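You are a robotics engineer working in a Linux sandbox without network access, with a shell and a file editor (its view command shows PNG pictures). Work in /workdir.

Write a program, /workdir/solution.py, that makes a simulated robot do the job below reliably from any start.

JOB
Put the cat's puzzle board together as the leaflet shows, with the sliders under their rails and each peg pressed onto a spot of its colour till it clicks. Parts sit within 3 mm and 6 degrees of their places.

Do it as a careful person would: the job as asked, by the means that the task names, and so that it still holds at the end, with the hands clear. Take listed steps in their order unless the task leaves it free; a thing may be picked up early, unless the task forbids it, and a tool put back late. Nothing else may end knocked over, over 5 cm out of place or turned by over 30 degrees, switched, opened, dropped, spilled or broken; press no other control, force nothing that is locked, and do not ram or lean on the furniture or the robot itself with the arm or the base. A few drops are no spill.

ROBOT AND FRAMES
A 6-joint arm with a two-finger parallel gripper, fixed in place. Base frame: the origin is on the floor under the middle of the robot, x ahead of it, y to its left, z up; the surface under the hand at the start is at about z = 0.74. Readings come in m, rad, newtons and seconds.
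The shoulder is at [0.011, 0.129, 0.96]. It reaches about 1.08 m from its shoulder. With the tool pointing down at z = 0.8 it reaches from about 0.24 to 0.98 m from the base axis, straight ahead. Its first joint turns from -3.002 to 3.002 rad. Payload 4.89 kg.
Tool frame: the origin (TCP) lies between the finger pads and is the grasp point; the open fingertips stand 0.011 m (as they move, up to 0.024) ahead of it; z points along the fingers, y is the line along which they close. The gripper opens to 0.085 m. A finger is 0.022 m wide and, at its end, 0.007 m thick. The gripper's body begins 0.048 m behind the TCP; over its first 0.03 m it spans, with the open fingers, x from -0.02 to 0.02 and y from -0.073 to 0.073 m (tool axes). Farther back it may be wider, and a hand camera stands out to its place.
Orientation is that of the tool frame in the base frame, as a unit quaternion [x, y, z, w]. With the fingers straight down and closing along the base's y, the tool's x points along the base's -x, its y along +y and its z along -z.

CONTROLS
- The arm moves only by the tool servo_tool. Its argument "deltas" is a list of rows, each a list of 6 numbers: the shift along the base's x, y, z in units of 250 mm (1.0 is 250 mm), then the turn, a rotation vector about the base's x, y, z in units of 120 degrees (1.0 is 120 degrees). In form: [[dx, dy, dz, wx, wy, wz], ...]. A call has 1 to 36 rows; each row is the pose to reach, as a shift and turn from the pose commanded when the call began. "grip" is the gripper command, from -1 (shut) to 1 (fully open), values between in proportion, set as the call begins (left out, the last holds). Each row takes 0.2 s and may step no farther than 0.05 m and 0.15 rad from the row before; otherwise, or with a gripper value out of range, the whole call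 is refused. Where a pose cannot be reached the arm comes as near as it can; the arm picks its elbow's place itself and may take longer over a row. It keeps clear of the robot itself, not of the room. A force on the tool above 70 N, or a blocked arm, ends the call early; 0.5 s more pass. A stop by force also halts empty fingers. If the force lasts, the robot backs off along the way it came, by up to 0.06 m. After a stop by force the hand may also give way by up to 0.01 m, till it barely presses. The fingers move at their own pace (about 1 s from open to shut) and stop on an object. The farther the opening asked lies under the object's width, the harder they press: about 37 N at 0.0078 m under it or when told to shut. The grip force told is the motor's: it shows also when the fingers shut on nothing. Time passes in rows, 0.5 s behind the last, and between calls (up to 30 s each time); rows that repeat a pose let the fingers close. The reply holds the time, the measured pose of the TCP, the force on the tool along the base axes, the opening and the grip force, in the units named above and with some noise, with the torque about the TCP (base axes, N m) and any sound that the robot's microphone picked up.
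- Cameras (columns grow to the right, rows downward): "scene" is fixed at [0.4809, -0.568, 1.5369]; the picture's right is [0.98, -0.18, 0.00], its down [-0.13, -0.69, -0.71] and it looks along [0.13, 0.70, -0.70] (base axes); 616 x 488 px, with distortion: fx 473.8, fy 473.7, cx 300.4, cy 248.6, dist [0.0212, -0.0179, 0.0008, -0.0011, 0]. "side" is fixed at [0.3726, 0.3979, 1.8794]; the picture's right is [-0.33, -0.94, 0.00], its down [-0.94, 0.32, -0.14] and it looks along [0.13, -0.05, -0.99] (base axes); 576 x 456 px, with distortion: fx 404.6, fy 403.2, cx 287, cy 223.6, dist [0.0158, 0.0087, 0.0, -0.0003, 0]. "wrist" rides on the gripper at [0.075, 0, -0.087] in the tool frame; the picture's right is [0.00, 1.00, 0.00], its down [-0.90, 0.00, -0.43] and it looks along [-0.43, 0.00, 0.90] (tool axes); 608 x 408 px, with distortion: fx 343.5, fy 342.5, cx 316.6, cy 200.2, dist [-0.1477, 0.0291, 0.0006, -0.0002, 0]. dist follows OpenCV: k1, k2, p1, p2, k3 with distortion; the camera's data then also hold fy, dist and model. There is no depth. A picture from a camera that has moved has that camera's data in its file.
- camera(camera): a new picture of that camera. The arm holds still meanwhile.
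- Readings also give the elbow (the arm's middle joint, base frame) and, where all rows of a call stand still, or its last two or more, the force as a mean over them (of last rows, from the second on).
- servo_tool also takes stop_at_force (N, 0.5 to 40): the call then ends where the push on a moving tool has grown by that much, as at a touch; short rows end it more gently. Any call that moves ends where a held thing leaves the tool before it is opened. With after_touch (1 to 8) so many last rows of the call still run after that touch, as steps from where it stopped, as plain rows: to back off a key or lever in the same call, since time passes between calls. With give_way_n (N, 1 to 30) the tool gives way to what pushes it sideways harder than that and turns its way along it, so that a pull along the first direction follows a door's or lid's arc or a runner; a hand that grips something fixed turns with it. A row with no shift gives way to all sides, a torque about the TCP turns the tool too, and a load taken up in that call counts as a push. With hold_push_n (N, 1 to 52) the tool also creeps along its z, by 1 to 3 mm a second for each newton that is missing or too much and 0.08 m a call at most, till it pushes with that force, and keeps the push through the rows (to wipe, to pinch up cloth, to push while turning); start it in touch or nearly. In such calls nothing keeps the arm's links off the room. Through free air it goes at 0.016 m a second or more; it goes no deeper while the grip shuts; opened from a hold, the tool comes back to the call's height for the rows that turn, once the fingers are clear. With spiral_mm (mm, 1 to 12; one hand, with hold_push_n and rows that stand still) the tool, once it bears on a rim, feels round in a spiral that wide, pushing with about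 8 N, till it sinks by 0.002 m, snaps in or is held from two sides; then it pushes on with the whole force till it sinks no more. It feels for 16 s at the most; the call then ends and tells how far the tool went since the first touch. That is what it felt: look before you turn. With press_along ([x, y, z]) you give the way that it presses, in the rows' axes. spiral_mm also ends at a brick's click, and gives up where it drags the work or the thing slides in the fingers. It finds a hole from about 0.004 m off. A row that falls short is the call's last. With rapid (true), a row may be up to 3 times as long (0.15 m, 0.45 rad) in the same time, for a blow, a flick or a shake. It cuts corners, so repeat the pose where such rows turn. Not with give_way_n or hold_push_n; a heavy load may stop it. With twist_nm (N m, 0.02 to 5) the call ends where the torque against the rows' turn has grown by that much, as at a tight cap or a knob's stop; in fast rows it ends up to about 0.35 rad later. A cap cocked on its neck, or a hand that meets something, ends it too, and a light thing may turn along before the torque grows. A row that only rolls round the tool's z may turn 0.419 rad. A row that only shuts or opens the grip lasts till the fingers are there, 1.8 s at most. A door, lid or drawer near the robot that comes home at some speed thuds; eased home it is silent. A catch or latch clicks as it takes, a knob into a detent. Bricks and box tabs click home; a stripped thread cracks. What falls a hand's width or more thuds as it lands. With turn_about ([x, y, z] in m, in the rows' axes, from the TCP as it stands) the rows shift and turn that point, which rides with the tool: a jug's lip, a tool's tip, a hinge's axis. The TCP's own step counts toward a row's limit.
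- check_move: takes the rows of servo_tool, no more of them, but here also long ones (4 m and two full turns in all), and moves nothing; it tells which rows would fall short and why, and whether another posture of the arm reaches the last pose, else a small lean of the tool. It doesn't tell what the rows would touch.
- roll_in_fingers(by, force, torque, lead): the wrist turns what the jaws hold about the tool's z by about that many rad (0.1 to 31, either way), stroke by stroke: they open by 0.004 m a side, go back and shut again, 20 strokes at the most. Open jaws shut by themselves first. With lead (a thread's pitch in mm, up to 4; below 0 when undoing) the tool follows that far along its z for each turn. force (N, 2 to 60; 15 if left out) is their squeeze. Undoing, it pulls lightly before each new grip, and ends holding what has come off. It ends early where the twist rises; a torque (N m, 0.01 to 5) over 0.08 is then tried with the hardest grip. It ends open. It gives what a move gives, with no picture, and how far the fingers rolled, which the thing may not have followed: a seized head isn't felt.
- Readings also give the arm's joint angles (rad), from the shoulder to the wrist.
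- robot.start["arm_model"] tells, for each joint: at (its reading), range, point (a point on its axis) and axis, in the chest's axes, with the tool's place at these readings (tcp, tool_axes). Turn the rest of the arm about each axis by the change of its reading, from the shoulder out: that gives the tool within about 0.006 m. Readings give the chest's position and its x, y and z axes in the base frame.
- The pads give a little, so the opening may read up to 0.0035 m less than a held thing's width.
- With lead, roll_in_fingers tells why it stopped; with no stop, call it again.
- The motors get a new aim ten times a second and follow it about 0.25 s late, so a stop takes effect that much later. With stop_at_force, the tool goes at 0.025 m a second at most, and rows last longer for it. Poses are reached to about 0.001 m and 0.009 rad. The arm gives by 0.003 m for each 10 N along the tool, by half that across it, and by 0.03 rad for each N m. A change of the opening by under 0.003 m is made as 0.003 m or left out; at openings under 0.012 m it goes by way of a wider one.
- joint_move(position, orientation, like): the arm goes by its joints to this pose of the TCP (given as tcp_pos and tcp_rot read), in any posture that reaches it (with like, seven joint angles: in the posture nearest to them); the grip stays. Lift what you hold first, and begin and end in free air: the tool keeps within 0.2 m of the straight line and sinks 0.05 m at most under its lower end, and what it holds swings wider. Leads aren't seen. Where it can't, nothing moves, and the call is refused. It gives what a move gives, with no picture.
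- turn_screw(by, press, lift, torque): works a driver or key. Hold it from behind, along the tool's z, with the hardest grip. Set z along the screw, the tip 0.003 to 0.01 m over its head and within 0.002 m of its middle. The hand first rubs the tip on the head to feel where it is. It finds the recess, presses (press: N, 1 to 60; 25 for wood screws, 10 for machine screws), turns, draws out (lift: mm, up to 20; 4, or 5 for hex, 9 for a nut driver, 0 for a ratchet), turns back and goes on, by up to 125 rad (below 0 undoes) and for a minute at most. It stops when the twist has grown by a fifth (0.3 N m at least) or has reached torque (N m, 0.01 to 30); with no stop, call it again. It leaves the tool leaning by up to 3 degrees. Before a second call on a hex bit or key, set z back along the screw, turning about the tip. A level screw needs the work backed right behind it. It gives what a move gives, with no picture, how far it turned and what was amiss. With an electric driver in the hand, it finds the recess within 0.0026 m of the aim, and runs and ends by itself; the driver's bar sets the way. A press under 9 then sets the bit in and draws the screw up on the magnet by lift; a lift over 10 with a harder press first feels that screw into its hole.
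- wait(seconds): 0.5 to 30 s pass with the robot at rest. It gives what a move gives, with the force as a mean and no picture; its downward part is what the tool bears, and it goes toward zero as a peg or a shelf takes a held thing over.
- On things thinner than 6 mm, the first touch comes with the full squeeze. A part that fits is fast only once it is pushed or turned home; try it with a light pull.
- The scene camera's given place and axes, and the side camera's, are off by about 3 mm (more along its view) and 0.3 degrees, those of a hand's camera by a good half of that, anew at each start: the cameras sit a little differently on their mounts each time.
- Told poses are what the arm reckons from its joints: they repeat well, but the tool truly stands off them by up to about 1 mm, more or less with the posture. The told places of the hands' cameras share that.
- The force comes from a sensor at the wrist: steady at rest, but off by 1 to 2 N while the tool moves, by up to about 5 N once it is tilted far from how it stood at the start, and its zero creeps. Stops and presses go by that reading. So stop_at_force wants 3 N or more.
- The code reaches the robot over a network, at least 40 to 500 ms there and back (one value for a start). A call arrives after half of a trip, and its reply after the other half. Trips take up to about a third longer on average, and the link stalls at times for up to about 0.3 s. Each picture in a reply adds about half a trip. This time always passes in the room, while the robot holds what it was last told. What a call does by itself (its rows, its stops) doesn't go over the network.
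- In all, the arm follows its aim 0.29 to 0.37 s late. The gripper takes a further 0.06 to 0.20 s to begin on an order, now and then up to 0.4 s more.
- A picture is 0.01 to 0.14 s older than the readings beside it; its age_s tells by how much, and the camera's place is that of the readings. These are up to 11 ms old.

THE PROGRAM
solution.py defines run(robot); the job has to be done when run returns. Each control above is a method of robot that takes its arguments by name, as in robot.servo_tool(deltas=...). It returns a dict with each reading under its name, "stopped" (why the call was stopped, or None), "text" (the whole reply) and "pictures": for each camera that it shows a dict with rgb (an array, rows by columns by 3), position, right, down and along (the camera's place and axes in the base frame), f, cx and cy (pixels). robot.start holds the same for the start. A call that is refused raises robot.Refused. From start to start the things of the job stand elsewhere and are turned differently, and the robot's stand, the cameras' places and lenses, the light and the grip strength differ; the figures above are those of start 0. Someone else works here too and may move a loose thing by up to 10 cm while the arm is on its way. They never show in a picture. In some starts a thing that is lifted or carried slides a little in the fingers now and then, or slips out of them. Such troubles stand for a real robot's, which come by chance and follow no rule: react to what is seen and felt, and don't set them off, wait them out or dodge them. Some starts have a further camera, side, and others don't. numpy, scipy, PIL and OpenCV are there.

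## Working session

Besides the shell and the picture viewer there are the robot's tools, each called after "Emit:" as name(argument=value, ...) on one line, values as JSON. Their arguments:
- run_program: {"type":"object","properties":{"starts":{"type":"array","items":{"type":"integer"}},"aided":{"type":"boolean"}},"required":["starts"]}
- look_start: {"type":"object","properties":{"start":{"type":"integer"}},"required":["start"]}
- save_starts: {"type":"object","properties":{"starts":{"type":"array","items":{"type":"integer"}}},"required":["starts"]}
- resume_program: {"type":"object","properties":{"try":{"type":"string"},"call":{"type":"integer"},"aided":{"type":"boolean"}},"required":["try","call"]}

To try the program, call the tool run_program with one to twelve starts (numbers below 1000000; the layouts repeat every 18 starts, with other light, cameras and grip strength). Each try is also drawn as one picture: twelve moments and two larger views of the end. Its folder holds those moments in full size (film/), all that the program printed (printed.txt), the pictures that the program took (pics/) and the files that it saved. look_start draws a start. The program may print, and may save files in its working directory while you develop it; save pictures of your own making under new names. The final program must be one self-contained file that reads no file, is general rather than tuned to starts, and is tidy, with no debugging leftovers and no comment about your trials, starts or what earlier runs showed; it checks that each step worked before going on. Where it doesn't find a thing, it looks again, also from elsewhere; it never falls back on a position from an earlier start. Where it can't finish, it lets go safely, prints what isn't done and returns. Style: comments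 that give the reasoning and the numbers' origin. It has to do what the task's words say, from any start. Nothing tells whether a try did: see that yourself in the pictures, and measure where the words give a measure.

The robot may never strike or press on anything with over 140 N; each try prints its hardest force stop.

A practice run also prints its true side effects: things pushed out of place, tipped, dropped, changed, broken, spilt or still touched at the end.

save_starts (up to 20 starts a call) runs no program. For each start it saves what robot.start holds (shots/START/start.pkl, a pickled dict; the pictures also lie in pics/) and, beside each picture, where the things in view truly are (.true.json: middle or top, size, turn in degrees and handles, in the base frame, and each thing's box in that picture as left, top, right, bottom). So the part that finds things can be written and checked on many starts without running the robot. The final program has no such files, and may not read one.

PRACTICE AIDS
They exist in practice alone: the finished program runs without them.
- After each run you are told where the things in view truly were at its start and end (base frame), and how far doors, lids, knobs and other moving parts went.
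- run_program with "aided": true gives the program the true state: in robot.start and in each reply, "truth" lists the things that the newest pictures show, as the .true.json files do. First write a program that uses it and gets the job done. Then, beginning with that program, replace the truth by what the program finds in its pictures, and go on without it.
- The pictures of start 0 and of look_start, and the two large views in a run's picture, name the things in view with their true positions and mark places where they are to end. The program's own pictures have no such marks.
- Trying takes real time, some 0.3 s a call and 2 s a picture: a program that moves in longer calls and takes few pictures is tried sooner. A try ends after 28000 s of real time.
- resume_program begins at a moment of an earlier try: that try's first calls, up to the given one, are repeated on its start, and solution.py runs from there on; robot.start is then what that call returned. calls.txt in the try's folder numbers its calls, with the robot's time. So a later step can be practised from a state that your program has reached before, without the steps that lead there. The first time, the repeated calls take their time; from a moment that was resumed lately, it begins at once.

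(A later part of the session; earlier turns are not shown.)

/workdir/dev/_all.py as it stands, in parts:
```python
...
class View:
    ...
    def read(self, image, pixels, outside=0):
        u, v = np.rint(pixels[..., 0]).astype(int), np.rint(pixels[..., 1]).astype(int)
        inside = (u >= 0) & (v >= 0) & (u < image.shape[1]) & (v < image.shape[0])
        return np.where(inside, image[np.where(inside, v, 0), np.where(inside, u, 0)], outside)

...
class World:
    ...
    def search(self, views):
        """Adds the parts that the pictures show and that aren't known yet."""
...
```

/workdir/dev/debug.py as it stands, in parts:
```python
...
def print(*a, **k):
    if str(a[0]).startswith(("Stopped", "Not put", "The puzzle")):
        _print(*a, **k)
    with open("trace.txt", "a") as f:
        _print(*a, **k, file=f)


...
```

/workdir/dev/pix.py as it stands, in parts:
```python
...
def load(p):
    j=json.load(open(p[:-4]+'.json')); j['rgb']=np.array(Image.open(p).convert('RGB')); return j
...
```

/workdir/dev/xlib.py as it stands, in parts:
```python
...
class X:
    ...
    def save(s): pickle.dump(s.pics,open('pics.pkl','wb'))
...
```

```bash
cd /workdir/dev; cat src/g_job.py
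```

```text
# ---------------------------------------------------------------- the job

DOWN = np.diag([-1.0, 1, -1])  # fingers straight down, camera on the robot's side
OVERHEAD = TABLE + 0.34  # the tool's height for surveys: above the leaflet and anything else on a table
OVER_PARTS = 0.1  # the empty hand travels this high, so it clears even an upright that someone has moved
SLIDE = 24 * MM  # a part may slide down by about a pad's width (22 mm) in the jaws before it falls out
CARRY_GAP = SLIDE + 8 * MM
# Shifts in the board's frame at which a part is tried again. Under a firm push a peg's mouth finds its stud
# from about 1 mm off, and a drum has 1.2 mm of play at each end between its uprights.
PEG_HOPS = [heading(angle * DEG) * radius * MM
            for radius, first in ((1.3, 0), (2.4, 30)) for angle in range(first, 360, 60)]
DRUM_HOPS = [EX * shift * MM for shift in (1.5, -1.5, 3, -3)]
ROUNDS = 25  # moves and second looks allowed for each place; without setbacks it takes one to three


class Job:
    def __init__(self, robot):
        self.robot, self.arm, self.world, self.camera = robot, Arm(robot), World(), Camera()
        self.hold = None  # the held part's pose in the tool frame
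        self.empty = 0  # at a smaller opening than this the jaws have lost it
        self.doubt = None  # where something has gone wrong and needs a second look
        self.looks = 0  # second looks so far
        self.trying = None  # the tool's pose for the grip or the release that is under way

    # ------------------------------------------------------------ looking

    def cloud(self):
        """Points on all that moves with the tool; empty jaws open fully on the way, to clear the camera's view."""
        held = self.world.held
        if held:
            return np.vstack([hand_cloud(self.arm.opening), apply(self.hold, held.kind.skin[::3])])
        return hand_cloud(self.arm.opening, OPEN)

    def picture_from(self, goal, relief):
        """Travels to a pose, or to as near above it as there is room for, and takes a picture."""
        arm, held, cloud = self.arm, self.world.held, self.cloud()
        # A part is carried low and at 0.1 m/s, so that it doesn't get far if it slips out.
        options = {"gap": CARRY_GAP, "step": 0.021} if held else {"opening": OPEN, "floor": OVER_PARTS}
        arm.travel(arm.lifted(arm.reachable(goal), relief, cloud, 15 * MM), relief, cloud, pause=1, **options)
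        return self.picture()

    def picture(self):
        arm = self.arm
        view = View(self.robot.camera(camera="wrist")["pictures"]["wrist"], self.camera, arm.opening)
        arm.pose = pose(arm.pose[:3, 3], view.tool[:3, :3])
        arm.aim = turned(arm.aim, 0.3 * turn_between(arm.aim, arm.pose), arm.aim[:3, 3])
        if self.world.held:
            self.world.held.pose = view.tool @ self.hold
            view.fingers |= view.paint(self.world.held.pieces, grow=3)
        return view

    def overview(self, middle):
        """Six pictures from overhead that cover the table round a point."""
        self.arm.rise(max(OVERHEAD - self.arm.pose[2, 3], 0))
        side, nothing = np.sign(self.arm.pose[1, 3] - middle[1]) or 1, Relief(World())
        return [self.picture_from(pose((middle[0] + dx, middle[1] + side * dy, OVERHEAD), DOWN), nothing)
                for dx, dy in ((-0.17, 0.33), (-0.17, 0), (-0.17, -0.33), (0.03, -0.33), (0.03, 0), (0.03, 0.33))]

    def look_round(self, point, distance=0.32, rolls=(-85, 0, 85)):
        """Pictures of a point from several sides: the camera swings round as the tool rolls."""
        relief = Relief(self.world)
        goals = [pose(point - axes @ (LENS + distance * LENS_AXES[:, 2]), axes)
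                 for axes in (turn(EZ * roll * DEG) @ DOWN for roll in rolls)]
        last_joint = self.arm.linkage.solve(np.array([self.arm.aim, goals[0], goals[-1]]))[0][:, 5]
        order = 1 if abs(last_joint[1] - last_joint[0]) < abs(last_joint[2] - last_joint[0]) else -1
        return [self.picture_from(goal, relief) for goal in goals[::order]]

    def survey(self):
        """Finds the board, the table and the parts, and calibrates the hand camera on the board."""
        fixed = [View(picture, Camera()) for name, picture in self.robot.start["pictures"].items() if name != "wrist"]
        guess = find_board(fixed) if fixed else None
        middles = [np.array([0.75, y]) for y in (0, 0.4, -0.4)]  # three sweeps cover all that the arm reaches
        for middle in middles if guess is None else [guess[:3, 3]] + middles:
            self.camera.mount = np.eye(4)
            world = self.world = World()
            views = self.overview(middle)
            world.board = find_board(views)
            if world.board is None:
                continue
            self.camera.learn_glare(views, world.board)
            world.map_table(views)
            close = self.look_round(world.board[:3, 3])
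            rough = fit_board(world.board, close, [], reaches=(12, 8, 5))[0]
            world.board = calibrate(self.camera, rough, views + close)
            note("survey", "", world.board, fit_board(world.board, close, [])[1], self.camera.glare, *self.camera.mount[:3, 3] / MM)
            if fit_board(world.board, close, [])[1] > 0.7:
                world.find_leaflet(views)  # more exactly, now that the camera is calibrated
                world.search(views + close)
                return
        raise Trouble("the board is nowhere to be seen")

    def look_again(self):
        """After a setback: looks at the board, frees the hand, looks round where it happened and, for what
        is still missing, further afield. Each time the camera stands a little differently."""
        arm, world = self.arm, self.world
        self.looks += 1
        swing = np.sin(2.4 * self.looks)  # steps by the golden angle never repeat
        rolls = np.array([-85, 0, 85]) + 25 * swing
        if world.held and arm.opening < self.empty:
            world.parts.remove(world.held)
            world.held = None
        if world.held:
            self.draw_off_board()
        arm.rise(np.clip(TABLE + 0.2 - arm.pose[2, 3], 0, 0.1))
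        try:
            world.review_board(self.look_round(world.board[:3, 3], rolls=rolls))
        except Trouble:
            world.review_board(self.overview(world.board[:3, 3]))
        if world.held:
            self.put_aside()
        views = self.look_round(np.r_[self.doubt[:2], TABLE], rolls=rolls)
        if world.on_board(self.doubt):
            world.review_board(views)
        world.update(views)
        if world.missing():
            views = self.overview(world.board[:3, 3] + (0.05 * swing, 0.15 * swing, 0))
            world.find_leaflet(views)
            world.update(views)
        self.doubt = None

    # ------------------------------------------------------------ taking and setting down

    def pick(self, part, move):
        """Takes a last look at the part, feels down round it and checks by the opening that the jaws have it."""
        arm, world = self.arm, self.world
        part.pose = move.start
        tool = part.pose @ move.grip
        world.update([self.picture_from(shifted(tool, -BACK * tool[:3, 2]), Relief(world))])
        if part not in world.parts or np.linalg.norm(part.pose[:3, 3] - move.start[:3, 3]) > 8 * MM:
            raise Trouble(f"the {part.kind.name} is no longer where it was")
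        note("pick", part.kind.name, part.pose @ move.grip, tool)
        tool, opening = part.pose @ move.grip, min(move.width + PLAY, OPEN)
        if Relief(world, without=[part]).headroom(apply(tool, hand_cloud(opening)), Relief.TIGHT) < -MM:
            raise Trouble(f"something is in the way of the {part.kind.name}")
        arm.set_jaws(opening)
        relief, cloud = Relief(world), hand_cloud(opening)
        arm.travel(arm.lifted(shifted(tool, EZ * 5 * MM), relief, cloud, 6 * MM), relief, cloud, gap=6 * MM)
        if arm.feel(tool, force=7) and arm.pose[2, 3] > tool[2, 3] + 2.5 * MM:
            raise Trouble(f"the fingers met something on the way to the {part.kind.name}")
        # About half of the full squeeze spares the cup's thin wall, and keeps a peg held by its ends from shooting out.
        asked = move.width - 5 * MM if on_ends(move.grip[:3, 1]) else move.width - 4 * MM if part.kind is CUP else 0
        self.empty = max(asked + MM, 0.6 * move.width - 3 * MM)
        arm.set_jaws(asked)
        if not self.empty < arm.opening < move.width + 3 * MM:
            arm.set_jaws(opening)
            raise Trouble(f"the jaws didn't get the {part.kind.name}")
        world.held, self.hold = part, inverse(arm.pose) @ part.pose
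        self.hold[1, 3] = inverse(move.grip)[1, 3]  # the jaws draw the part into their middle

    def draw_off_board(self):
        """Over the board, lifts the held part the first bit by feel: were it fast, the board would come with it."""
        arm, world, part = self.arm, self.world, self.world.held
        part.pose = arm.pose @ self.hold
        if world.on_board(part.middle) and arm.is_fast():
            # A peg that holds fast over a stud of its colour has snapped on, whether that was heard or not.
            studs = [place for place in world.open_places() if part.kind in PEGS and place.kind is part.kind and
                     np.linalg.norm((world.board @ place.pose - part.pose)[:3, 3]) < 8 * MM]
            self.let_go(next(iter(studs), None))
            if not part.place:  # it may have slid in the jaws, so only new pictures can tell where it is
                world.parts.remove(part)
            raise Trouble(f"the {part.kind.name} is fast to the board")

    def carry(self, T):
        """Brings the held part over pose T and looks at what is below; returns that view."""
        arm, world, part = self.arm, self.world, self.world.held
        view = self.picture_from(shifted(T @ inverse(self.hold), EZ * HOVER), Relief(world))
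        if arm.opening < self.empty:
            raise Trouble(f"the {part.kind.name} has slipped out")
        if world.on_board(T[:3, 3]):
            world.track_board([view])
        world.update([view])
        return view

    def let_go(self, place=None):
        """Opens the jaws and rises; the part stays where they held it, or in a place."""
        arm, world, part = self.arm, self.world, self.world.held
        part.pose, part.place = world.board @ place.pose if place else arm.pose @ self.hold, place
        world.held = None
        arm.set_jaws(min(arm.opening + PLAY + 2 * MM, OPEN))
        arm.rise(25 * MM)

    def set_down(self, T):
        arm, part = self.arm, self.world.held
        self.carry(T)
        if Relief(self.world).headroom(apply(T, part.kind.skin), Relief.TIGHT) < -2 * MM:
            raise Trouble("the free spot has been taken")
        # However the part may have shifted in the jaws, it or the fingers touch the table before they open.
        tool = T @ inverse(self.hold)
        room = apply(tool, hand_cloud(arm.opening))[:, 2].min() - TABLE
        arm.feel(shifted(tool, -EZ * (room + 4 * MM)), force=5)
        note("down", "", arm.pose, tool)
        self.let_go()
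        part.pose = T
        if part.kind.squat and T[2, 2] > 0.7:
            part.pose = part.kind.lying(turn(swing_to(T[:3, 2], EZ)) @ T[:3, :3], np.r_[part.middle[:2], TABLE])

    def put_aside(self):
        """Sets the held part down, so that it can be looked at and taken afresh."""
        part = self.world.held
        as_held = (inverse(self.hold)[None], np.array([self.arm.opening]), 0)
        move = Planner(self.arm.linkage, self.world, part, as_held).move_to_table(0, [part.pose], part.middle)
        if move is None:
            raise Trouble(f"there is no room to set the {part.kind.name} down")
        self.set_down(move.end)

    # ------------------------------------------------------------ putting in

    def tool_for(self, seat, offset):
        """The tool's pose that has the held part this far from its seat, both given in the board's frame."""
        return self.world.board @ shifted(seat, offset) @ inverse(self.hold)

    def slide_in(self, place, seat):
        """A slider comes down before the track's open end and goes along under the rails."""
        arm, world, part = self.arm, self.world, self.world.held
        if not world.in_track(part):
            self.carry(world.board @ shifted(seat, place.way))
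            if not arm.feel(self.tool_for(seat, place.way - EZ * 5 * MM), force=4):
                raise Trouble("the slider doesn't come down on the board")
        # It bears on the board now, which tells how it really sits in the jaws.
        offset = apply(inverse(world.board), (arm.pose @ self.hold)[:3, 3]) - seat[:3, 3]
        note("touch", offset / MM)
        self.hold = inverse(arm.pose) @ shifted(arm.pose @ self.hold, -EZ * offset[2])
        # It goes in half way up the 1.5 mm of play that it has under the rails.
        float_ = EZ * 0.7 * MM
        arm.follow([self.tool_for(seat, offset * EX + float_)])
        goal = self.tool_for(seat, float_)
        arm.feel(goal, force=6)
        note("slid", "", arm.pose, goal)
        self.let_go(place if np.linalg.norm(arm.pose[:3, 3] - goal[:3, 3]) < 2.5 * MM else None)

    def line_up(self, place, seat):
        """Brings the held part over its place; returns its seat, as the last look has it.

        Pegs and drums have to be true to a millimetre. Seen in one picture with what they go on, the
        errors of the camera and the arm cancel.
        """
        world, part = self.world, self.world.held
        view = self.carry(world.board @ shifted(seat, place.way))
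        self.arm.clicked = False
        if part.kind in DRUMS:
            upright = min((other for other in world.parts if other.kind is UPRIGHT and other.place),
                          key=lambda other: np.linalg.norm(other.middle - view.eye[:3, 3]))
            spread = [3 * MM, 3 * MM, 0, 0, 0, 0]
            T, agreement = fit_part(UPRIGHT, upright.pose, [view], world.solids(without=upright), spread)
            note("upright", "", T, upright.pose, agreement)
            if agreement > 0.5:
                seat = shifted(seat, (T - upright.pose)[:3, 3] @ world.board[:3, :3])
        if part.kind in PEGS + DRUMS:
            T, agreement = fit_held(part.kind, part.pose, view)
            shift = apply(T, part.kind.middle) - part.middle
            note("held", "", T, part.pose, agreement, *shift @ view.tool[:3, :3] / MM)
            if agreement < 0.55 or np.linalg.norm(shift) > 3 * MM:
                raise Trouble(f"the {part.kind.name} has shifted in the jaws")
            self.hold = shifted(self.hold, shift @ view.tool[:3, :3])
        self.arm.move(self.tool_for(seat, place.way + EZ * HOVER))
        return seat

    def height(self, seat):
        """How far the held part is above its seat."""
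        return self.arm.pose[2, 3] - self.tool_for(seat, 0 * EZ)[2, 3]

    def lower(self, seat, shift=0 * EZ, force=5):
        """Lowers the held part over its seat till it bears on something."""
        if not self.arm.feel(self.tool_for(seat, shift - EZ * (8 * MM + force * GIVE)), force=force):
            raise Trouble(f"the {self.world.held.kind.name} meets nothing at its place")
        note("touch", "", self.arm.pose, self.tool_for(seat, 0 * EZ))

    def hop_in(self, seat, hops, height, force):
        """Lowers the held part, here and then at each of the hops, till it gets below a height over its seat.
        Dragging it round in a spiral would swing it in the jaws."""
        arm, hops = self.arm, list(hops)
        self.lower(seat, force=force)
        while self.height(seat) > height and not arm.clicked:
            if not hops:
                raise Trouble(f"the {self.world.held.kind.name} doesn't find its way in")
            hop, up = hops.pop(0), EZ * 5 * MM
            arm.follow([shifted(arm.aim, up), self.tool_for(seat, hop + EZ * self.height(seat) + up)])
            self.lower(seat, hop, force)

    def hang_in(self, place, seat):
        """A drum goes down between two uprights till its axle lies in their notches."""
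        self.hop_in(self.line_up(place, seat), DRUM_HOPS, 3 * MM, force=5)
        self.let_go(place)

    def sink_in(self, place, seat):
        """The pin, an upright, a cup or a cover goes into its hole."""
        arm, seat = self.arm, self.line_up(place, seat)
        self.lower(seat)
        first, depth = self.height(seat), place.way[2]
        if first > 2.5 * MM:
            # It stands on the rim, or it has slid down in the jaws and is in already.
            arm.push(10, spiral_mm=3)
            last = self.height(seat)
            note("pushed", round(last / MM, 1))
            if arm.opening < self.empty:
                raise Trouble(f"the {place.kind.name} has slipped out")
            sunk = last < max(depth - 8 * MM, 3 * MM) or first - last > 0.6 * depth
            if not (sunk or (last < SLIDE and arm.is_caught())):
                raise Trouble(f"the {place.kind.name} doesn't find its way in")
        self.let_go(place)

    def snap_on(self, place, seat):
        """A peg stands 9.5 mm high on top of its stud, and 6 mm high once its mouth is over it."""
        arm, peg, seat = self.arm, self.world.held, self.line_up(place, seat)
        self.hop_in(seat, PEG_HOPS, 8 * MM, force=18)
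        if self.height(seat) < 1.5 * MM and not arm.clicked:
            raise Trouble(f"the {peg.kind.name} is down without a click")
        # Aiming 12 mm too deep makes some 30 N; beyond that the peg only slides in the jaws.
        arm.feel(shifted(arm.aim, -EZ * (self.height(seat) + 12 * MM)), force=40)
        note("pressed", arm.clicked, arm.pose, self.tool_for(seat, 0 * EZ))
        if arm.clicked:
            self.let_go(place)
        else:
            self.let_go()
            peg.pose = self.world.board @ place.pose
            self.press(peg, place)

    def press(self, peg, place):
        """Presses on a peg's head with the shut fingers, which can't slide down it as the open ones do."""
        arm = self.arm
        axes = arm.aim[:3, :3]
        tool = pose(apply(peg.pose, EZ * peg.kind.height) - axes[:, 2] * tip_lead(0), axes)
        arm.move(shifted(tool, EZ * 25 * MM))
        arm.set_jaws(0)
        arm.feel(shifted(tool, -EZ * 5 * MM), force=6)
        note("head", "", arm.pose, tool)
        if arm.pose[2, 3] > tool[2, 3] - 2 * MM:  # any lower, and there is no peg under them
            arm.push(52)  # the most that the robot holds; a push fit may take 45 N
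        note("head pressed", arm.clicked, arm.pose, tool)
        peg.place = place if arm.clicked else None
        arm.rise(25 * MM)

    # ------------------------------------------------------------ the steps in their order

    def choose(self, place):
        """The part to take next and its move. If others box it in, one of those has to go first."""
        world, linkage = self.world, self.arm.linkage
        loose = [part for part in world.parts if not part.place]
        # The nearest first; but one that has fallen on the board is in the way there, so it goes before all.
        wanted = [part for part in loose if part.kind is place.kind]
        wanted.sort(key=lambda part: np.linalg.norm(part.middle - self.arm.pose[:3, 3]) - world.on_board(part.middle))
        for part in wanted:
            move = Planner(linkage, world, part).first_move(place)
            if move:
                return part, move
        for part in wanted:
            ends = np.array([part.middle, (world.board @ place.pose)[:3, 3]])
            gaps = {other: np.linalg.norm(other.middle - ends, axis=1).min()
                    for other in loose if other is not part and not world.in_track(other)}
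            others = sorted((other for other in gaps if gaps[other] < 0.15), key=gaps.get)
            # The nearest few whose absence opens a route; the last of them is certainly in the way.
            count = next((n for n in range(1, len(others) + 1)
                          if Planner(linkage, world, part, without=others[:n]).first_move(place)), 0)
            for other in others[:count][::-1]:
                move = Planner(linkage, world, other).clearing_move()
                if move:
                    return other, move
        raise Trouble(f"no {place.kind.name} can be " + ("got at" if wanted else "found"))

    def advance(self, place):
        """Makes one move towards filling a place."""
        world = self.world
        part, move = self.choose(place)
        note("move", part.kind.name, move)
        kind, seat = part.kind, inverse(world.board) @ move.end
        put_in = (self.slide_in if kind in SLIDERS else self.snap_on if kind in PEGS else
                  self.hang_in if kind in DRUMS else self.sink_in)
        self.trying = move.start @ move.grip
        self.pick(part, move)
        if not world.in_track(part):
            self.draw_off_board()
        self.trying = move.end @ move.grip
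        if not move.last:
            self.set_down(move.end)
            return
        put_in(place, seat)
        views = self.look_round(part.middle, 0.19, (-50, 50))
        world.track_board(views)
        if part.place:
            world.check_seat(part, views)
        if not part.place:
            raise Trouble(f"the {part.kind.name} doesn't sit in its place")

    def work(self):
        """Fills the places in their order, and checks the whole board once more at the end."""
        self.survey()
        world, rounds = self.world, Counter()
        if world.missing():
            self.doubt = world.board[:3, 3]
        while True:
            place = next(iter(world.open_places()), None)
            rounds[place] += 1
            self.trying = None
            if rounds[place] > ROUNDS:
                raise Trouble("too many setbacks")
            try:
                if self.doubt is not None:
                    self.look_again()
                elif place:
                    self.advance(place)
                else:
                    world.review_board(self.look_round(world.board[:3, 3], 0.3))
                    if not world.open_places():
                        return
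                    self.doubt = world.board[:3, 3]
            except Trouble as why:
                print("Setback:", why)
                self.doubt = self.arm.pose[:3, 3]
                world.failed += [] if self.trying is None else [self.trying]

    def leave(self):
        """Ends with the jaws empty and the hand well above everything."""
        arm, world = self.arm, self.world
        try:
            if world.held:
                self.draw_off_board()
                self.put_aside()
        except Trouble:
            if world.held:
                arm.feel(shifted(arm.aim, EZ * (TABLE - arm.aim[2, 3])), force=5)
                arm.set_jaws(min(arm.opening + PLAY, OPEN))
        arm.rise(max(OVERHEAD - arm.pose[2, 3], 0))


def run(robot):
    job = Job(robot)
    for stage in job.work, job.leave:
        try:
            stage()
        except Trouble as why:
            print("Stopped:", why)
    left = [place.kind.name for place in job.world.open_places()]
    print("Not put in: " + ", ".join(left) if left else "The puzzle is put together.")
```

```bash
cd /workdir/runs/034_start301; python - <<'E'
import json,glob
from PIL import Image
fs=['pics/%d_wrist.png'%k for k in (207,215,223,231,241,243)]
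for f in fs:
    j=json.load(open(f.replace('png','json'))); print(f,{k:j[k] for k in j if k in('position','along','time','age_s')})
ims=[Image.open(f) for f in fs]
w,h=ims[0].size
M=Image.new('RGB',(3*w,2*h))
for i,im in enumerate(ims): M.paste(im,((i%3)*w,(i//3)*h))
M.save('/workdir/dev/v/m301.png')
E
```

```text
pics/207_wrist.png {'position': [0.7223, -0.2219, 0.8856], 'along': [0.002, -0.4293, -0.9032], 'age_s': 0.084}
pics/215_wrist.png {'position': [0.7225, -0.386, 0.923], 'along': [0.0005, 0.4125, -0.9109], 'age_s': 0.079}
pics/223_wrist.png {'position': [0.6086, -0.2365, 0.7932], 'along': [0.8381, -0.484, -0.2516], 'age_s': 0.098}
pics/231_wrist.png {'position': [0.6574, -0.2648, 0.9285], 'along': [0.3742, -0.2209, -0.9007], 'age_s': 0.092}
pics/241_wrist.png {'position': [0.6746, 0.0747, 1.0295], 'along': [0.1566, -0.3993, -0.9033], 'age_s': 0.105}
pics/243_wrist.png {'position': [0.5939, -0.0934, 1.0285], 'along': [0.4125, 0.128, -0.9019], 'age_s': 0.099}
```

View /workdir/dev/v/m301.png

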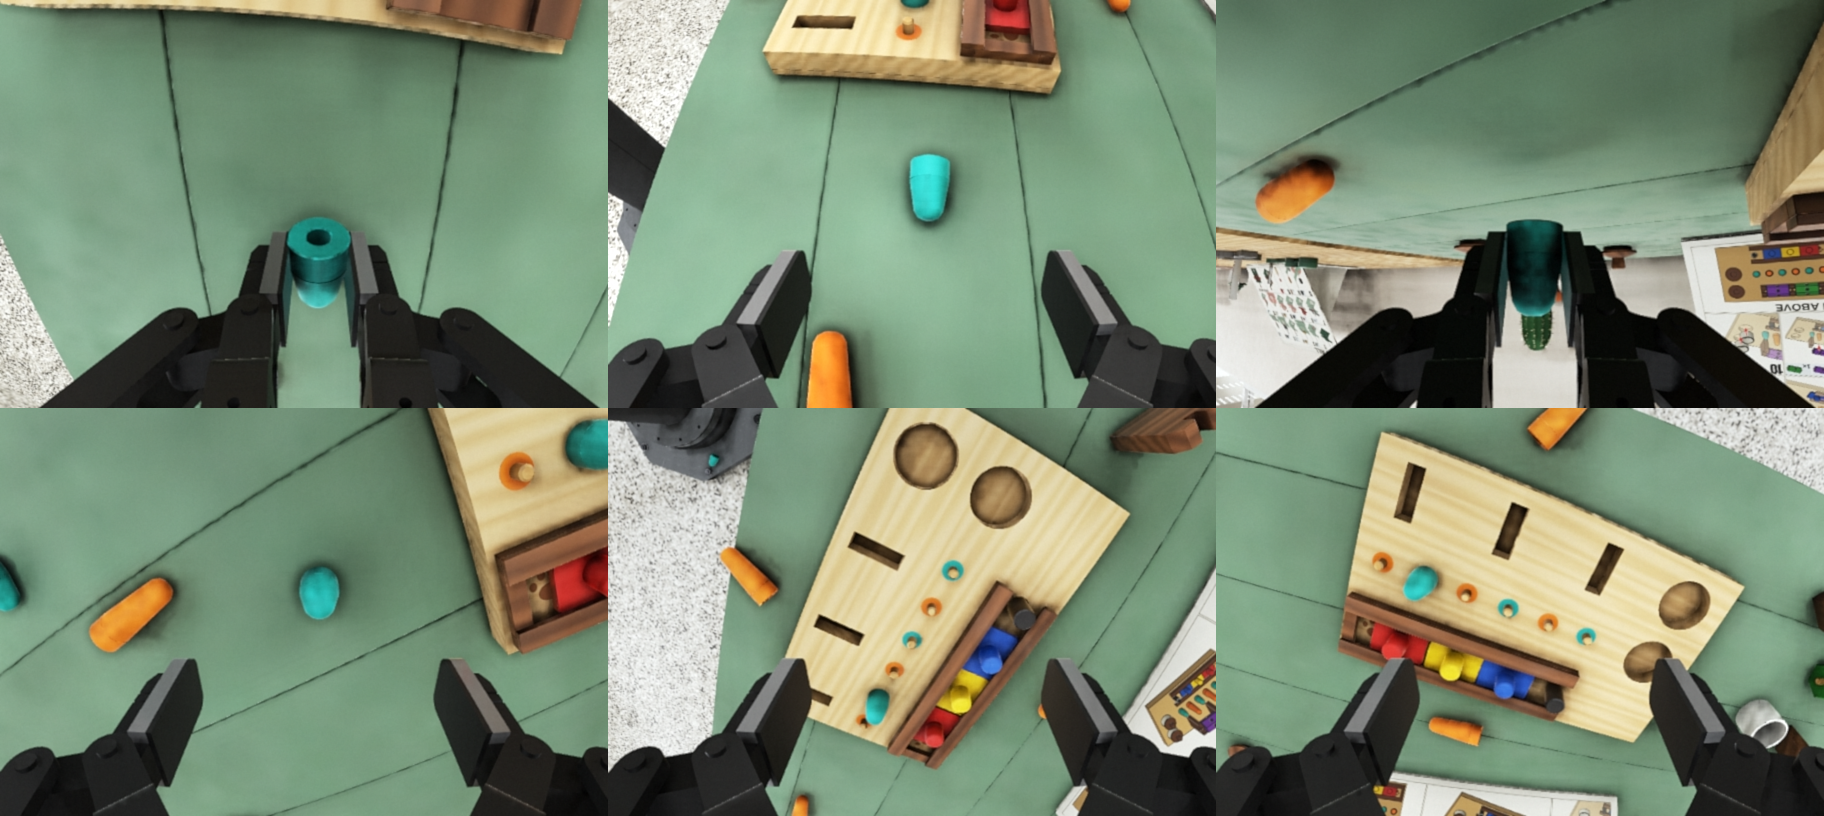

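View /workdir/runs/034_start301/film/06_351s.png

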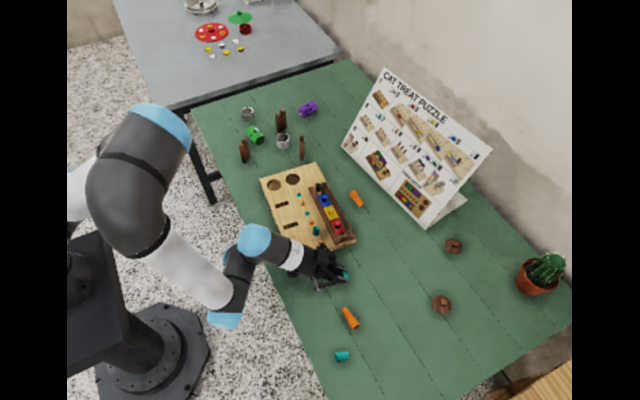

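```bash
cd /workdir/dev; cat debug.py; cat tr.py; python tr.py 033_start112 245 275 | cut -c1-220
```

```text
# ======== development only ========
import pickle as _pk
np.set_printoptions(precision=1, suppress=True, linewidth=200)
_LOG = []
_print = print


def print(*a, **k):
    if str(a[0]).startswith(("Stopped", "Not put", "The puzzle")):
        _print(*a, **k)
    with open("trace.txt", "a") as f:
        _print(*a, **k, file=f)


_STATE = {"t": 0, "n": 0, "job": None, "truth": {}}
_tilt = lambda T, s=-1: round(float(np.degrees(np.arccos(np.clip(s * T[2, 2], -1, 1)))))


def note(tag, what="", A=None, B=None, *more):
    r = lambda ms: [round(float(m), 2) for m in ms]
    if isinstance(A, Move):
        print(f"\n== {what} t={_STATE['t']} call {_STATE['n']} cost {A.cost:.1f} w {A.width*1000:.0f} tilt {_tilt(A.start@A.grip)}>{_tilt(A.end@A.grip)} last {A.last} at {np.round(A.start[:3,3]*1000)}")
    elif A is not None and np.ndim(B) == 2:
        print(f"  # {tag} {what} d={(A[:3,3]-B[:3,3])*1000} r={np.degrees(turn_between(B,A))}", *r(more))
    elif A is not None:
        print(f"  # {tag} {what} at {A[:3,3]*1000} tilt {_tilt(A,1)}", *r((B,) + more))
    else:
        print("  #", tag, what)


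def _same(kind, t):
    return all(x in t["name"] for x in kind.name.split()) and not (kind is CUP and "cover" in t["name"])


class _Spy:
    def __init__(s, r):
        s.r, s.start, s.Refused = r, r.start, r.Refused

    def __getattr__(s, name):
        f = getattr(s.r, name)

        def call(**k):
            try:
                r = f(**k)
            except s.r.Refused as e:
                print("  REFUSED", e)
                raise
            _STATE["n"] += 1
            j = _STATE["job"]
            if name == "camera":
                w = j.world
                _LOG.append(dict(n=_STATE["n"], cam=k["camera"], opening=j.arm.opening, truth=r.get("truth"), board=w.board, mount=j.camera.mount, glare=j.camera.glare,
                                 leaflet=w.leaflet, parts=[(KINDS.index(p.kind), p.pose, PLACES.index(p.place) if p.place else None) for p in w.parts],
                                 held=(KINDS.index(w.held.kind), j.hold) if w.held else None, held_i=w.parts.index(w.held) if w.held else None))
                _pk.dump(_LOG, open("log.pkl", "wb"))
                _pk.dump((np.packbits(w.table), np.packbits(w.tall)), open("maps.pkl", "wb"))
                print(f"  {_STATE['n']} picture")
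                if w.held and r.get("truth"):
                    T = j.arm.pose @ j.hold
                    c = apply(T, w.held.kind.middle)
                    ts = [t for t in r["truth"] if _same(w.held.kind, t)]
                    if ts:
                        t = min(ts, key=lambda t: np.linalg.norm(c - t["centre"]))
                        print(f"  # TRUE held {w.held.kind.name} d={(t['centre']-c)*1000} in tool {(t['centre']-c)@j.arm.pose[:3,:3]*1000} tilt {t['tilt']} for {_tilt(T,1)}")
            else:
                _STATE["t"] = r["time"]
                known = ("time", "tcp_", "ft_force", "wrist_torque", "opening", "finger_force", "joint", "elbow", "chest", "truth")
                extra = " | ".join(l for l in r["text"].splitlines() if not l.startswith(known))[:330]
                if "heard" in extra and "keys" not in _STATE:
                    _STATE["keys"] = 1
                    print("  KEYS", list(r), r.get("heard"))
                o = {a: (round(b, 2) if isinstance(b, float) else b) for a, b in k.items() if a not in ("deltas", "press_along")}
                print(f"  {_STATE['n']} t={r['time']} rows {len(k.get('deltas', []))} {o or ''} p={np.array(r['tcp_pos'])*1000} F={r['ft_force']} o={r['opening']*1000:.1f}/{r['finger_force']} {extra}")
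            return r
        return call


_init = Job.__init__


def _spy_init(self, robot):
    _STATE["job"] = self
    _init(self, _Spy(robot))


Job.__init__ = _spy_init
import sys,re,os,glob
d=glob.glob(f'/workdir/runs/{sys.argv[1]}')[0];a,b=int(sys.argv[2]),int(sys.argv[3]);n=0
f=d+'/trace.txt' if os.path.exists(d+'/trace.txt') else d+'/printed.txt'
for l in open(f).read().splitlines():
    m=re.match(r'  (\d+) ',l)
    if m: n=int(m[1])
    if a<=n<=b and l.strip() and '# presence' not in l and not re.match(r'  # new .* 0\.[0-5]\d? \S+ \S+$',l):
        l=re.sub(r'mean force: \[.*?\]','',l);l=re.sub(r'; the commanded pose.*','',l);l=l.replace('the force on the tool changed by as much as was asked','FORCE').replace('it sank and bears again, or is held from two sides','SANK').replace('stopped in row','row').replace('the tool went since the first touch','went').replace("'stop_at_force'",'saf').replace("'",'')
        l=re.sub(r'\s+',' ',l)
        if len(sys.argv)>4 and (not re.search(sys.argv[4],l)): continue
        print(l[:220] if m or len(sys.argv)<=4 else f'({n}) '+l[:200])
 245 picture
 # pick teal peg d=[-2.8 0.9 0. ] r=[ 0. -0. -2.5]
 246 t=478.9 rows 1 {grip: -0.25} p=[ 615.5 -403.4 810. ] F=[-0.8, 1.0, -0.4] o=32.0/0.1 
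 247 t=480.1 rows 2 p=[ 651.2 -440.8 788.1] F=[-1.2, 0.9, -0.4] o=32.0/0.1 
 248 t=481.9 rows 5 {saf: 7} p=[ 651.5 -441. 765.5] F=[-1.2, 1.1, -0.4] o=32.0/0.2 
 249 t=483.6 rows 1 {grip: -1.0} p=[ 651.5 -441. 765.5] F=[-1.3, 1.1, -0.3] o=20.5/45.9 
 250 t=484.8 rows 2 p=[ 651.5 -441. 797.7] F=[-1.1, 1.2, -0.6] o=20.5/45.7 
 251 t=488.7 rows 20 p=[ 655.8 -462. 808.4] F=[0.8, -0.2, 1.4] o=0.0/35.5 row 16: the held thing left the tool
Setback: row 16: the held thing left the tool
 252 t=490.6 rows 5 p=[ 655.8 -461.7 908.2] F=[0.7, -0.1, 1.1] o=0.0/35.7 
 253 t=493.6 rows 11 {grip: 1.0} p=[707.8 -92.1 942.3] F=[0.0, -0.3, -0.5] o=85.1/0.0 
 254 picture
 255 t=497.5 rows 14 {grip: 1.0} p=[ 630. -125.4 942. ] F=[0.4, -0.4, -0.4] o=85.1/0.1 
 256 picture
 257 t=501.3 rows 14 {grip: 1.0} p=[ 654.9 -206.1 942.1] F=[-0.1, -0.2, -0.3] o=85.1/0.0 
 258 picture
 # board d=[-0.2 -0.1 0. ] r=[0. 0. 0.] 0.99 877.0
 # judge stop pin d=[-0. -0.4 0.1] r=[-0. -0. -0.] 0.71 0.1
 # judge blue slider d=[-0.3 -1.3 0. ] r=[0. 0. 0.] 0.81 -0.25
 # judge yellow slider d=[ 0.1 -1.2 0. ] r=[0. 0. 0.] 0.98 0.15
 # judge red slider d=[ 0.4 -1.1 0. ] r=[0. 0. 0.] 0.98 0.39
 259 t=504.5 rows 9 {grip: 1.0} p=[ 624.4 -516.8 941.5] F=[0.0, -0.3, -0.5] o=85.1/0.0 
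 260 picture
 261 t=508.2 rows 13 {grip: 1.0} p=[ 599. -435.6 941.9] F=[-0.1, -0.6, -0.7] o=85.1/0.0 
 262 picture
 263 t=512.0 rows 14 {grip: 1.0} p=[ 677.2 -402.2 942. ] F=[-0.2, -0.4, -0.3] o=85.1/0.0 
 264 picture
 # new teal peg at [ 638.1 -461.9 752.9] tilt 100 0.88 0.94 1.0
== teal peg t=512.0 call 264 cost 3.5 w 22 tilt 50>50 last False at [ 638. -462. 753.]
 265 t=518.8 rows 19 {grip: 1.0} p=[ 560.7 -435. 855.7] F=[-1.1, 0.9, 0.3] o=85.1/0.2 
 266 t=520.2 rows 3 p=[ 560.7 -434.9 810.3] F=[-1.3, 1.0, 0.1] o=85.1/0.1 
 267 picture
 # pick teal peg d=[ 0.1 -0.3 0. ] r=[-0. 0. 0.2]
 268 t=522.3 rows 1 {grip: -0.25} p=[ 560.7 -434.7 810.2] F=[-1.2, 0.9, 0.3] o=31.5/0.0 
 269 t=523.6 rows 2 p=[ 611.1 -453.2 788. ] F=[-1.2, 0.9, 0.2] o=31.5/0.0 
 270 t=525.4 rows 5 {saf: 7} p=[ 611. -452.9 765.1] F=[-1.1, 0.8, 0.5] o=31.5/0.0 
 271 t=527.0 rows 1 {grip: -1.0} p=[ 611. -452.8 765. ] F=[-1.2, 0.6, 0.5] o=21.6/45.9 
 272 t=528.3 rows 2 p=[ 611.2 -452.9 796.2] F=[-1.1, 0.6, -0.1] o=21.6/45.7 
 273 t=532.9 rows 22 p=[ 646.3 -439.4 804.3] F=[-1.2, 0.8, -0.4] o=0.0/37.3 row 19: the held thing left the tool
Setback: row 19: the held thing left the tool
 274 t=534.7 rows 5 p=[ 646.4 -439.7 903.9] F=[-0.8, 0.6, -0.3] o=0.0/37.1 
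 275 t=538.0 rows 12 {grip: 1.0} p=[659.7 -94.2 942.4] F=[0.1, -0.8, 0.1] o=85.1/0.1 
```

```bash
cd /workdir/dev; (timeout 560 python ends.py 034 2>&1 | cut -c1-250); cat ends.py | head -60; cat meas.py
```

```text
034_start300 board 1.00 0.0/+1.1(0.8) 0.1/+0.1(0.9) 0.1/-0.0(0.9) 0.2/+0.5(1.0) 0.2/+0.1(0.9) 0.1/+0.4(0.9)
034_start301 board 1.00 0.3/+0.5(1.0) 0.1/-0.0(1.0) 0.0/+0.0(0.0) 1.0/+6.1(0.2) 1.9/+3.1(0.2) 2.1/+1.4(0.2)
034_start302 board 1.00 0.2/+0.6(0.9) 0.2/+0.8(0.9) 0.1/-0.3(0.9) 0.3/+0.5(0.9) 0.0/+0.4(0.8) 0.1/+0.6(0.8)
034_start303 board 1.00 0.2/+0.8(0.9) 0.1/+0.6(0.9) 0.2/+0.4(0.9) 0.3/+0.8(0.8) 0.1/+0.5(0.7) 0.0/+0.7(0.7)
034_start304 board 1.00 0.1/+0.2(0.9) 0.1/+0.2(1.0) 0.3/-0.3(0.9) 0.3/+0.4(0.9) 0.2/+0.4(0.8) 0.3/+0.3(0.8)
034_start305 board 1.00 0.2/+0.7(0.8) 0.2/+0.0(0.9) 0.3/-0.5(1.0) 0.2/+0.4(0.8) 0.3/+0.2(0.9) 0.2/+0.1(0.9)
034_start306 board 0.99 0.1/+0.6(0.7) 0.2/+1.0(0.8) 0.1/+0.1(0.9) 0.2/+0.5(0.8) 0.2/+0.5(0.6) 0.3/+0.6(0.6)
034_start307 board 1.00 0.2/+0.1(0.9) 0.0/-0.1(0.9) 0.1/-0.3(0.9) 0.2/-0.1(1.0) 0.1/+0.1(0.9) 0.1/+0.2(0.9)
034_start308 board 1.00 0.1/+0.4(0.9) 0.0/+0.1(0.9) 0.1/-0.0(0.9) 0.1/+0.4(0.9) 0.1/+0.2(0.8) 0.1/+0.3(0.8)
034_start309 board 1.00 0.4/+1.0(0.7) 0.2/-0.0(0.7) 0.2/-0.9(0.9) 0.5/+0.7(0.8) 0.2/+0.8(0.7) 0.1/+0.5(0.7)
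034_start310 board 1.00 0.4/+1.3(0.8) 0.2/+0.5(0.9) 0.1/+0.4(1.0) 0.5/+1.0(0.8) 0.4/+0.9(0.7) 0.2/+0.8(0.7)
034_start311 board 1.00 0.2/+0.7(0.8) 0.1/+0.2(0.9) 0.1/+0.0(0.9) 0.2/+0.2(0.9) 0.1/+0.4(0.8) 0.2/+0.6(0.8)
"""Montage of the last close-ups of a run, and an independent fit of all six pegs' heights."""
import sys,glob,json,cv2,numpy as np
sys.path.insert(0,'/workdir')
import solution as S
from PIL import Image
run=sys.argv[1]; tiles=[]
def load(p):
    j=json.load(open(p[:-4]+'.json')); j=dict(j); j['rgb']=np.array(Image.open(p).convert('RGB')); return j
for d in sorted(glob.glob(f'/workdir/runs/{run}_start*'),key=lambda d:int(d.split('start')[1])):
    ps=sorted(glob.glob(d+'/pics/*_wrist.png'),key=lambda p:int(p.split('/')[-1].split('_')[0]))
    cam=S.Camera(); first=[S.View(load(p),cam,0.085) for p in ps[1:10]]; ps=ps[-3:]
    S.calibrate(cam,S.fit_board(S.find_board(first[:6]),first[6:],[],reaches=(12,8,5))[0],first)
    views=[S.View(load(p),cam,0.085) for p in ps]
    B=S.find_board(views)
    seats=lambda B:[S.apply(B@pl.pose,pc) for pl in S.PLACES for pc in pl.kind.pieces]
    for _ in range(2): B,ag,_n=S.fit_board(B,views,seats(B),reaches=(12,8,5,3))
    out=[]
    for pl in S.PLACES:
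        if pl.kind in S.PEGS:
            solids=[(B,S.BOARD_PLANES)]+[(B@q.pose,q.kind.planes) for q in S.PLACES if q is not pl]
            fits=[S.fit_part(pl.kind,S.shifted(B@pl.pose,S.EZ*z),views,solids,[.004,.004,.006,0,0,0]) for z in (0,.006)]
            T,a=max(fits,key=lambda f:f[1]); e=(S.inverse(B)@T-pl.pose)[:3,3]*1000
            out.append(f'{np.hypot(*e[:2]):.1f}/{e[2]:+.1f}({a:.1f})')
    print(d.split('/')[-1],f'board {ag:.2f}',' '.join(out))
    v=views[1]; px=v.project(S.apply(B,S.block((-165,165),(-105,105),(0,100))))
    x0,y0=np.maximum(px.min(0).astype(int),0); x1,y1=px.max(0).astype(int)
    im=load(ps[1])['rgb'][y0:y1,x0:x1]; s=min(420/im.shape[1],320/im.shape[0]); im=cv2.resize(im,None,fx=s,fy=s,interpolation=cv2.INTER_CUBIC)
    t=np.zeros((320,420,3),np.uint8); t[:im.shape[0],:im.shape[1]]=im[:320,:420]
    cv2.putText(t,d.split('start')[1],(4,20),0,0.7,(255,255,0),2); tiles.append(t)
while len(tiles)%3: tiles.append(tiles[0]*0)
Image.fromarray(np.vstack([np.hstack(tiles[i:i+3]) for i in range(0,len(tiles),3)])).save(f'/workdir/dev/v/ends_{run}.png')
import sys,numpy as np
sys.path.insert(0,'/workdir')
import solution as S
# per start: board x y yaw | red yellow blue pin 3 uprights green purple cup cover cup cover orange teal (x y, mm)
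K=[*S.SLIDERS,S.PIN,*[S.UPRIGHT]*3,S.DRUMS[1],S.DRUMS[0],S.CUP,S.COVER,S.CUP,S.COVER,S.PEGS[1],S.PEGS[0]]
for l in open(sys.argv[1]):
    v=np.array(l.split(),float); P=v[4:].reshape(-1,2)-v[1:3]; best=None
    for a in np.radians(v[3]+np.linspace(-.5,.5,11)):   # the yaw is told to a whole degree only
        Q=P@np.array([[np.cos(a),-np.sin(a)],[np.sin(a),np.cos(a)]])
        e=np.array([min(np.linalg.norm(q-p.pose[:2,3]*1000) for p in S.PLACES if p.kind is k) for q,k in zip(Q,K)])
        if best is None or (e**2).sum()<(best**2).sum(): best=e
    print(int(v[0]),'worst %.1f mm (%s)'%(best.max(),K[best.argmax()].name),'sliders',best[:3].round(1))
```

View /workdir/dev/v/ends_034.png

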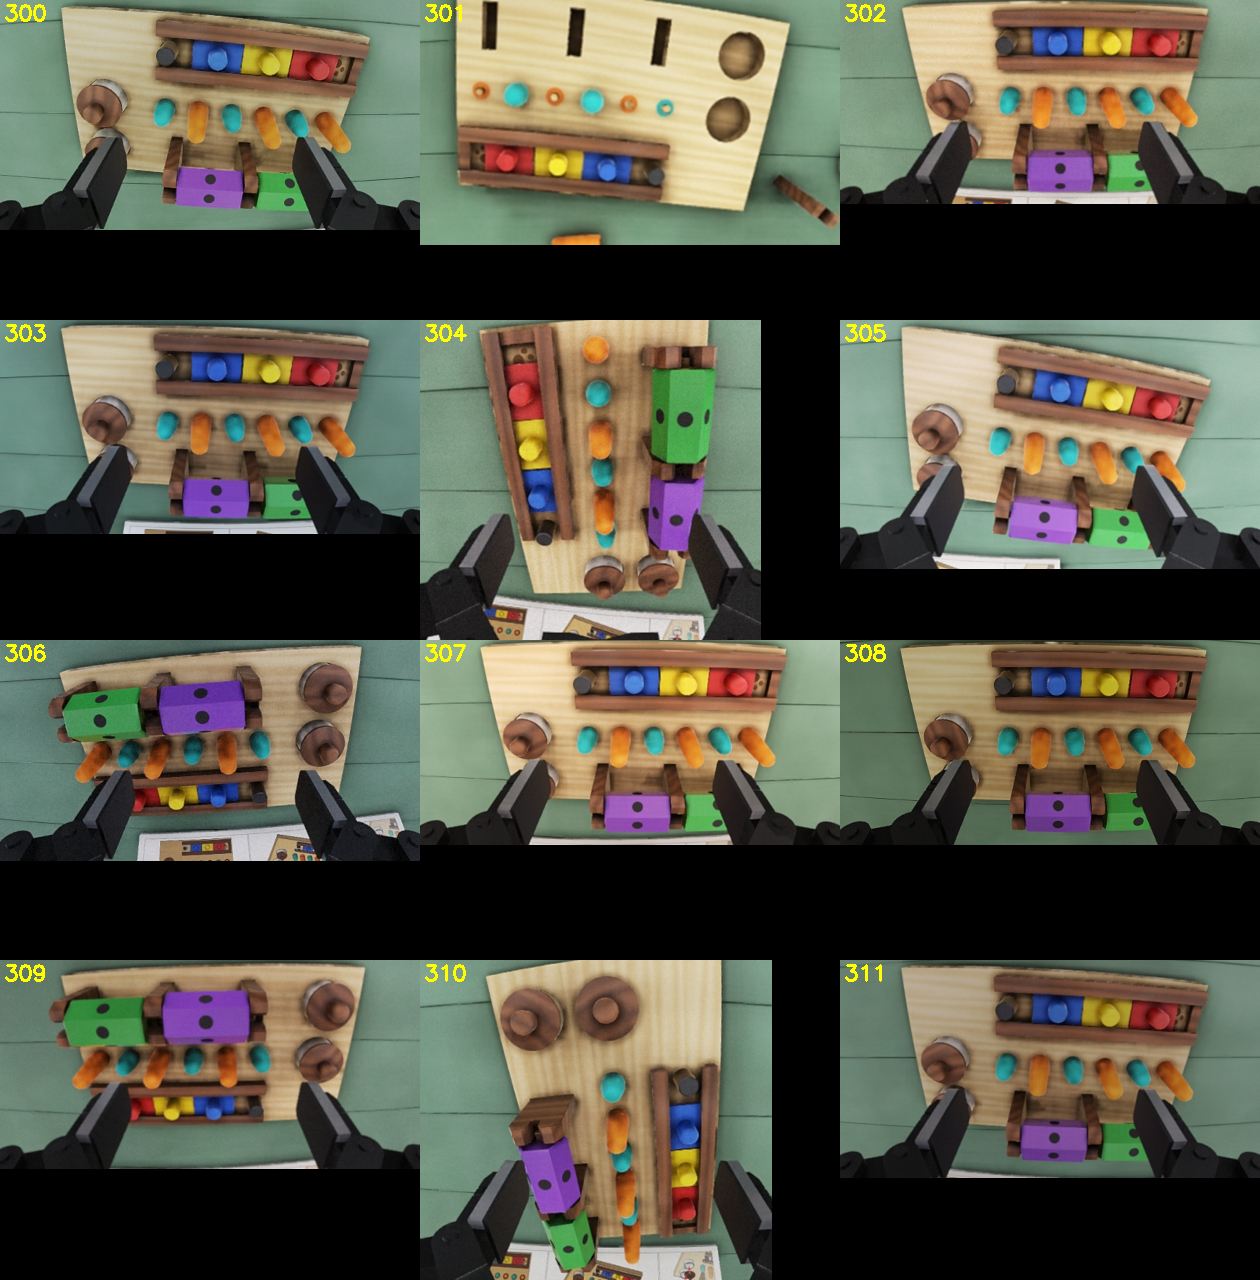

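```bash
cd /workdir/dev; cat > t034.txt <<'E'
300 759 -61 -95 705 47 700 -4 696 -54 691 -103 827 -21 834 61 820 -103 830 19 823 -62 747 -178 810 -184 810 -185 746 -179 773 73 763 -37
302 840 76 -90 777 181 776 131 776 79 776 29 904 122 905 204 904 40 905 163 904 82 902 -41 902 -41 838 -41 838 -41 843 211 842 100
303 777 48 -92 717 153 715 103 713 52 711 3 839 10 846 174 843 92 843 133 840 51 835 -72 835 -72 771 -70 771 -69 784 183 780 72
304 762 48 3 663 -21 713 -18 765 -16 814 -14 795 114 632 106 714 109 672 108 754 111 878 115 880 51 880 50 877 115 628 44 812 52
305 671 14 -99 625 127 617 77 608 27 600 -23 755 130 742 49 729 -32 748 90 735 9 651 -102 714 -112 714 -112 651 -102 695 147 665 -36
306 756 276 95 829 179 825 229 820 279 816 329 703 143 690 306 697 225 700 184 694 266 685 388 749 394 749 394 685 388 759 215 750 325
307 809 105 -90 746 208 746 158 745 106 745 57 874 69 874 232 874 151 875 192 875 110 871 -13 808 -13 807 -12 871 -13 812 166 812 203
308 819 62 -90 756 167 755 115 755 65 754 14 883 25 883 190 883 107 883 149 882 67 880 -55 880 -56 816 -55 816 -55 821 197 821 12
309 840 47 91 906 -56 905 -6 904 45 903 95 777 -1 775 81 779 -83 779 -42 775 40 775 163 775 163 840 164 840 164 841 -88 840 -51
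310 685 -152 -173 781 -76 730 -82 679 -88 630 -94 657 -219 820 -200 738 -210 779 -204 698 -214 575 -227 567 -164 568 -163 575 -227 746 -147 783 -142
311 824 173 -93 766 280 763 229 760 179 757 129 890 215 894 297 885 133 892 257 888 175 815 56 879 52 879 52 815 56 833 307 827 197
E
python meas.py t034.txt
python - <<'E'
import re,glob,os,numpy as np
rows=[]
for d in sorted(glob.glob('/workdir/runs/0[123]*_start*')):
    f=d+'/trace.txt' if os.path.exists(d+'/trace.txt') else d+'/printed.txt'
    if not os.path.exists(f): continue
    L=open(f).read().splitlines(); cur=None
    for i,l in enumerate(L):
        m=re.match(r'== (.*?) t=.* last (\w+)',l)
        if m: cur=m[1]; last=m[2]
        if 'left the tool' in l and re.match(r'  \d+ t=',l):
            p=np.array(re.search(r'p=\[(.*?)\]',l)[1].split(),float)
            q=None
            for l2 in L[i+1:i+200]:
                if l2.startswith('== '):
                    if l2.startswith('== '+cur): q=np.array(re.search(r'at \[(.*?)\]',l2)[1].split(),float)
                    break
            rows.append((cur,last,os.path.basename(d),p[2]-740,None if q is None else np.linalg.norm(q[:2]-p[:2]),None if q is None else (q-p)[:2].round()))
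for r in sorted(rows,key=lambda r:(r[0],r[3])):
    if 'peg' in r[0] or 'pin' in r[0] or (r[4] or 0)>80: print(r[0],r[1],r[2],round(r[3]),None if r[4] is None else round(r[4]),r[5])
print(len(rows))
E
```

```text
300 worst 1.2 mm (yellow slider) sliders [0.7 1.2 1. ]
302 worst 2.1 mm (yellow slider) sliders [1.7 2.1 0.6]
303 worst 1.2 mm (purple drum) sliders [0.5 0.2 0.4]
304 worst 2.3 mm (blue slider) sliders [1.3 0.8 2.3]
305 worst 1.1 mm (red slider) sliders [1.1 1.1 0.6]
306 worst 1.4 mm (purple drum) sliders [0.8 0.8 0.2]
307 worst 2.0 mm (purple drum) sliders [0.8 0.8 1.4]
308 worst 1.5 mm (red slider) sliders [1.5 0.3 0.5]
309 worst 1.7 mm (yellow slider) sliders [1.2 1.7 1.1]
310 worst 1.2 mm (green drum) sliders [1.1 0.3 0.6]
311 worst 1.1 mm (upright) sliders [0.4 0.2 0.3]
cover True 010_start2 81 86 [  5. -86.]
cup True 010_start13 92 131 [-12. 130.]
cup True 010_start2 103 138 [-38. 133.]
orange peg False 010_start15 24 36 [ 30. -18.]
orange peg False 033_start112 59 61 [-43. -43.]
orange peg False 015_start32 60 50 [ 8. 50.]
orange peg False 010_start10 62 92 [-28. -88.]
orange peg False 010_start10 64 61 [ -0. -61.]
orange peg False 015_start24 70 40 [40.  7.]
orange peg False 015_start24 74 50 [50. -2.]
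orange peg False 033_start51021 76 118 [112.  36.]
orange peg False 015_start27 80 209 [   6. -209.]
stop pin True 015_start28 73 None None
teal peg False 033_start112 64 80 [80.  5.]
teal peg False 033_start253 66 19 [-18.   8.]
teal peg False 010_start2 66 22 [ 0. 22.]
teal peg False 033_start51021 66 31 [31.  6.]
teal peg False 033_start112 68 18 [-18.   0.]
teal peg True 015_start32 69 131 [ -82. -102.]
teal peg False 015_start28 70 93 [-89.  29.]
teal peg True 015_start28 89 None None
upright True 015_start23 130 93 [-61.  70.]
28
```

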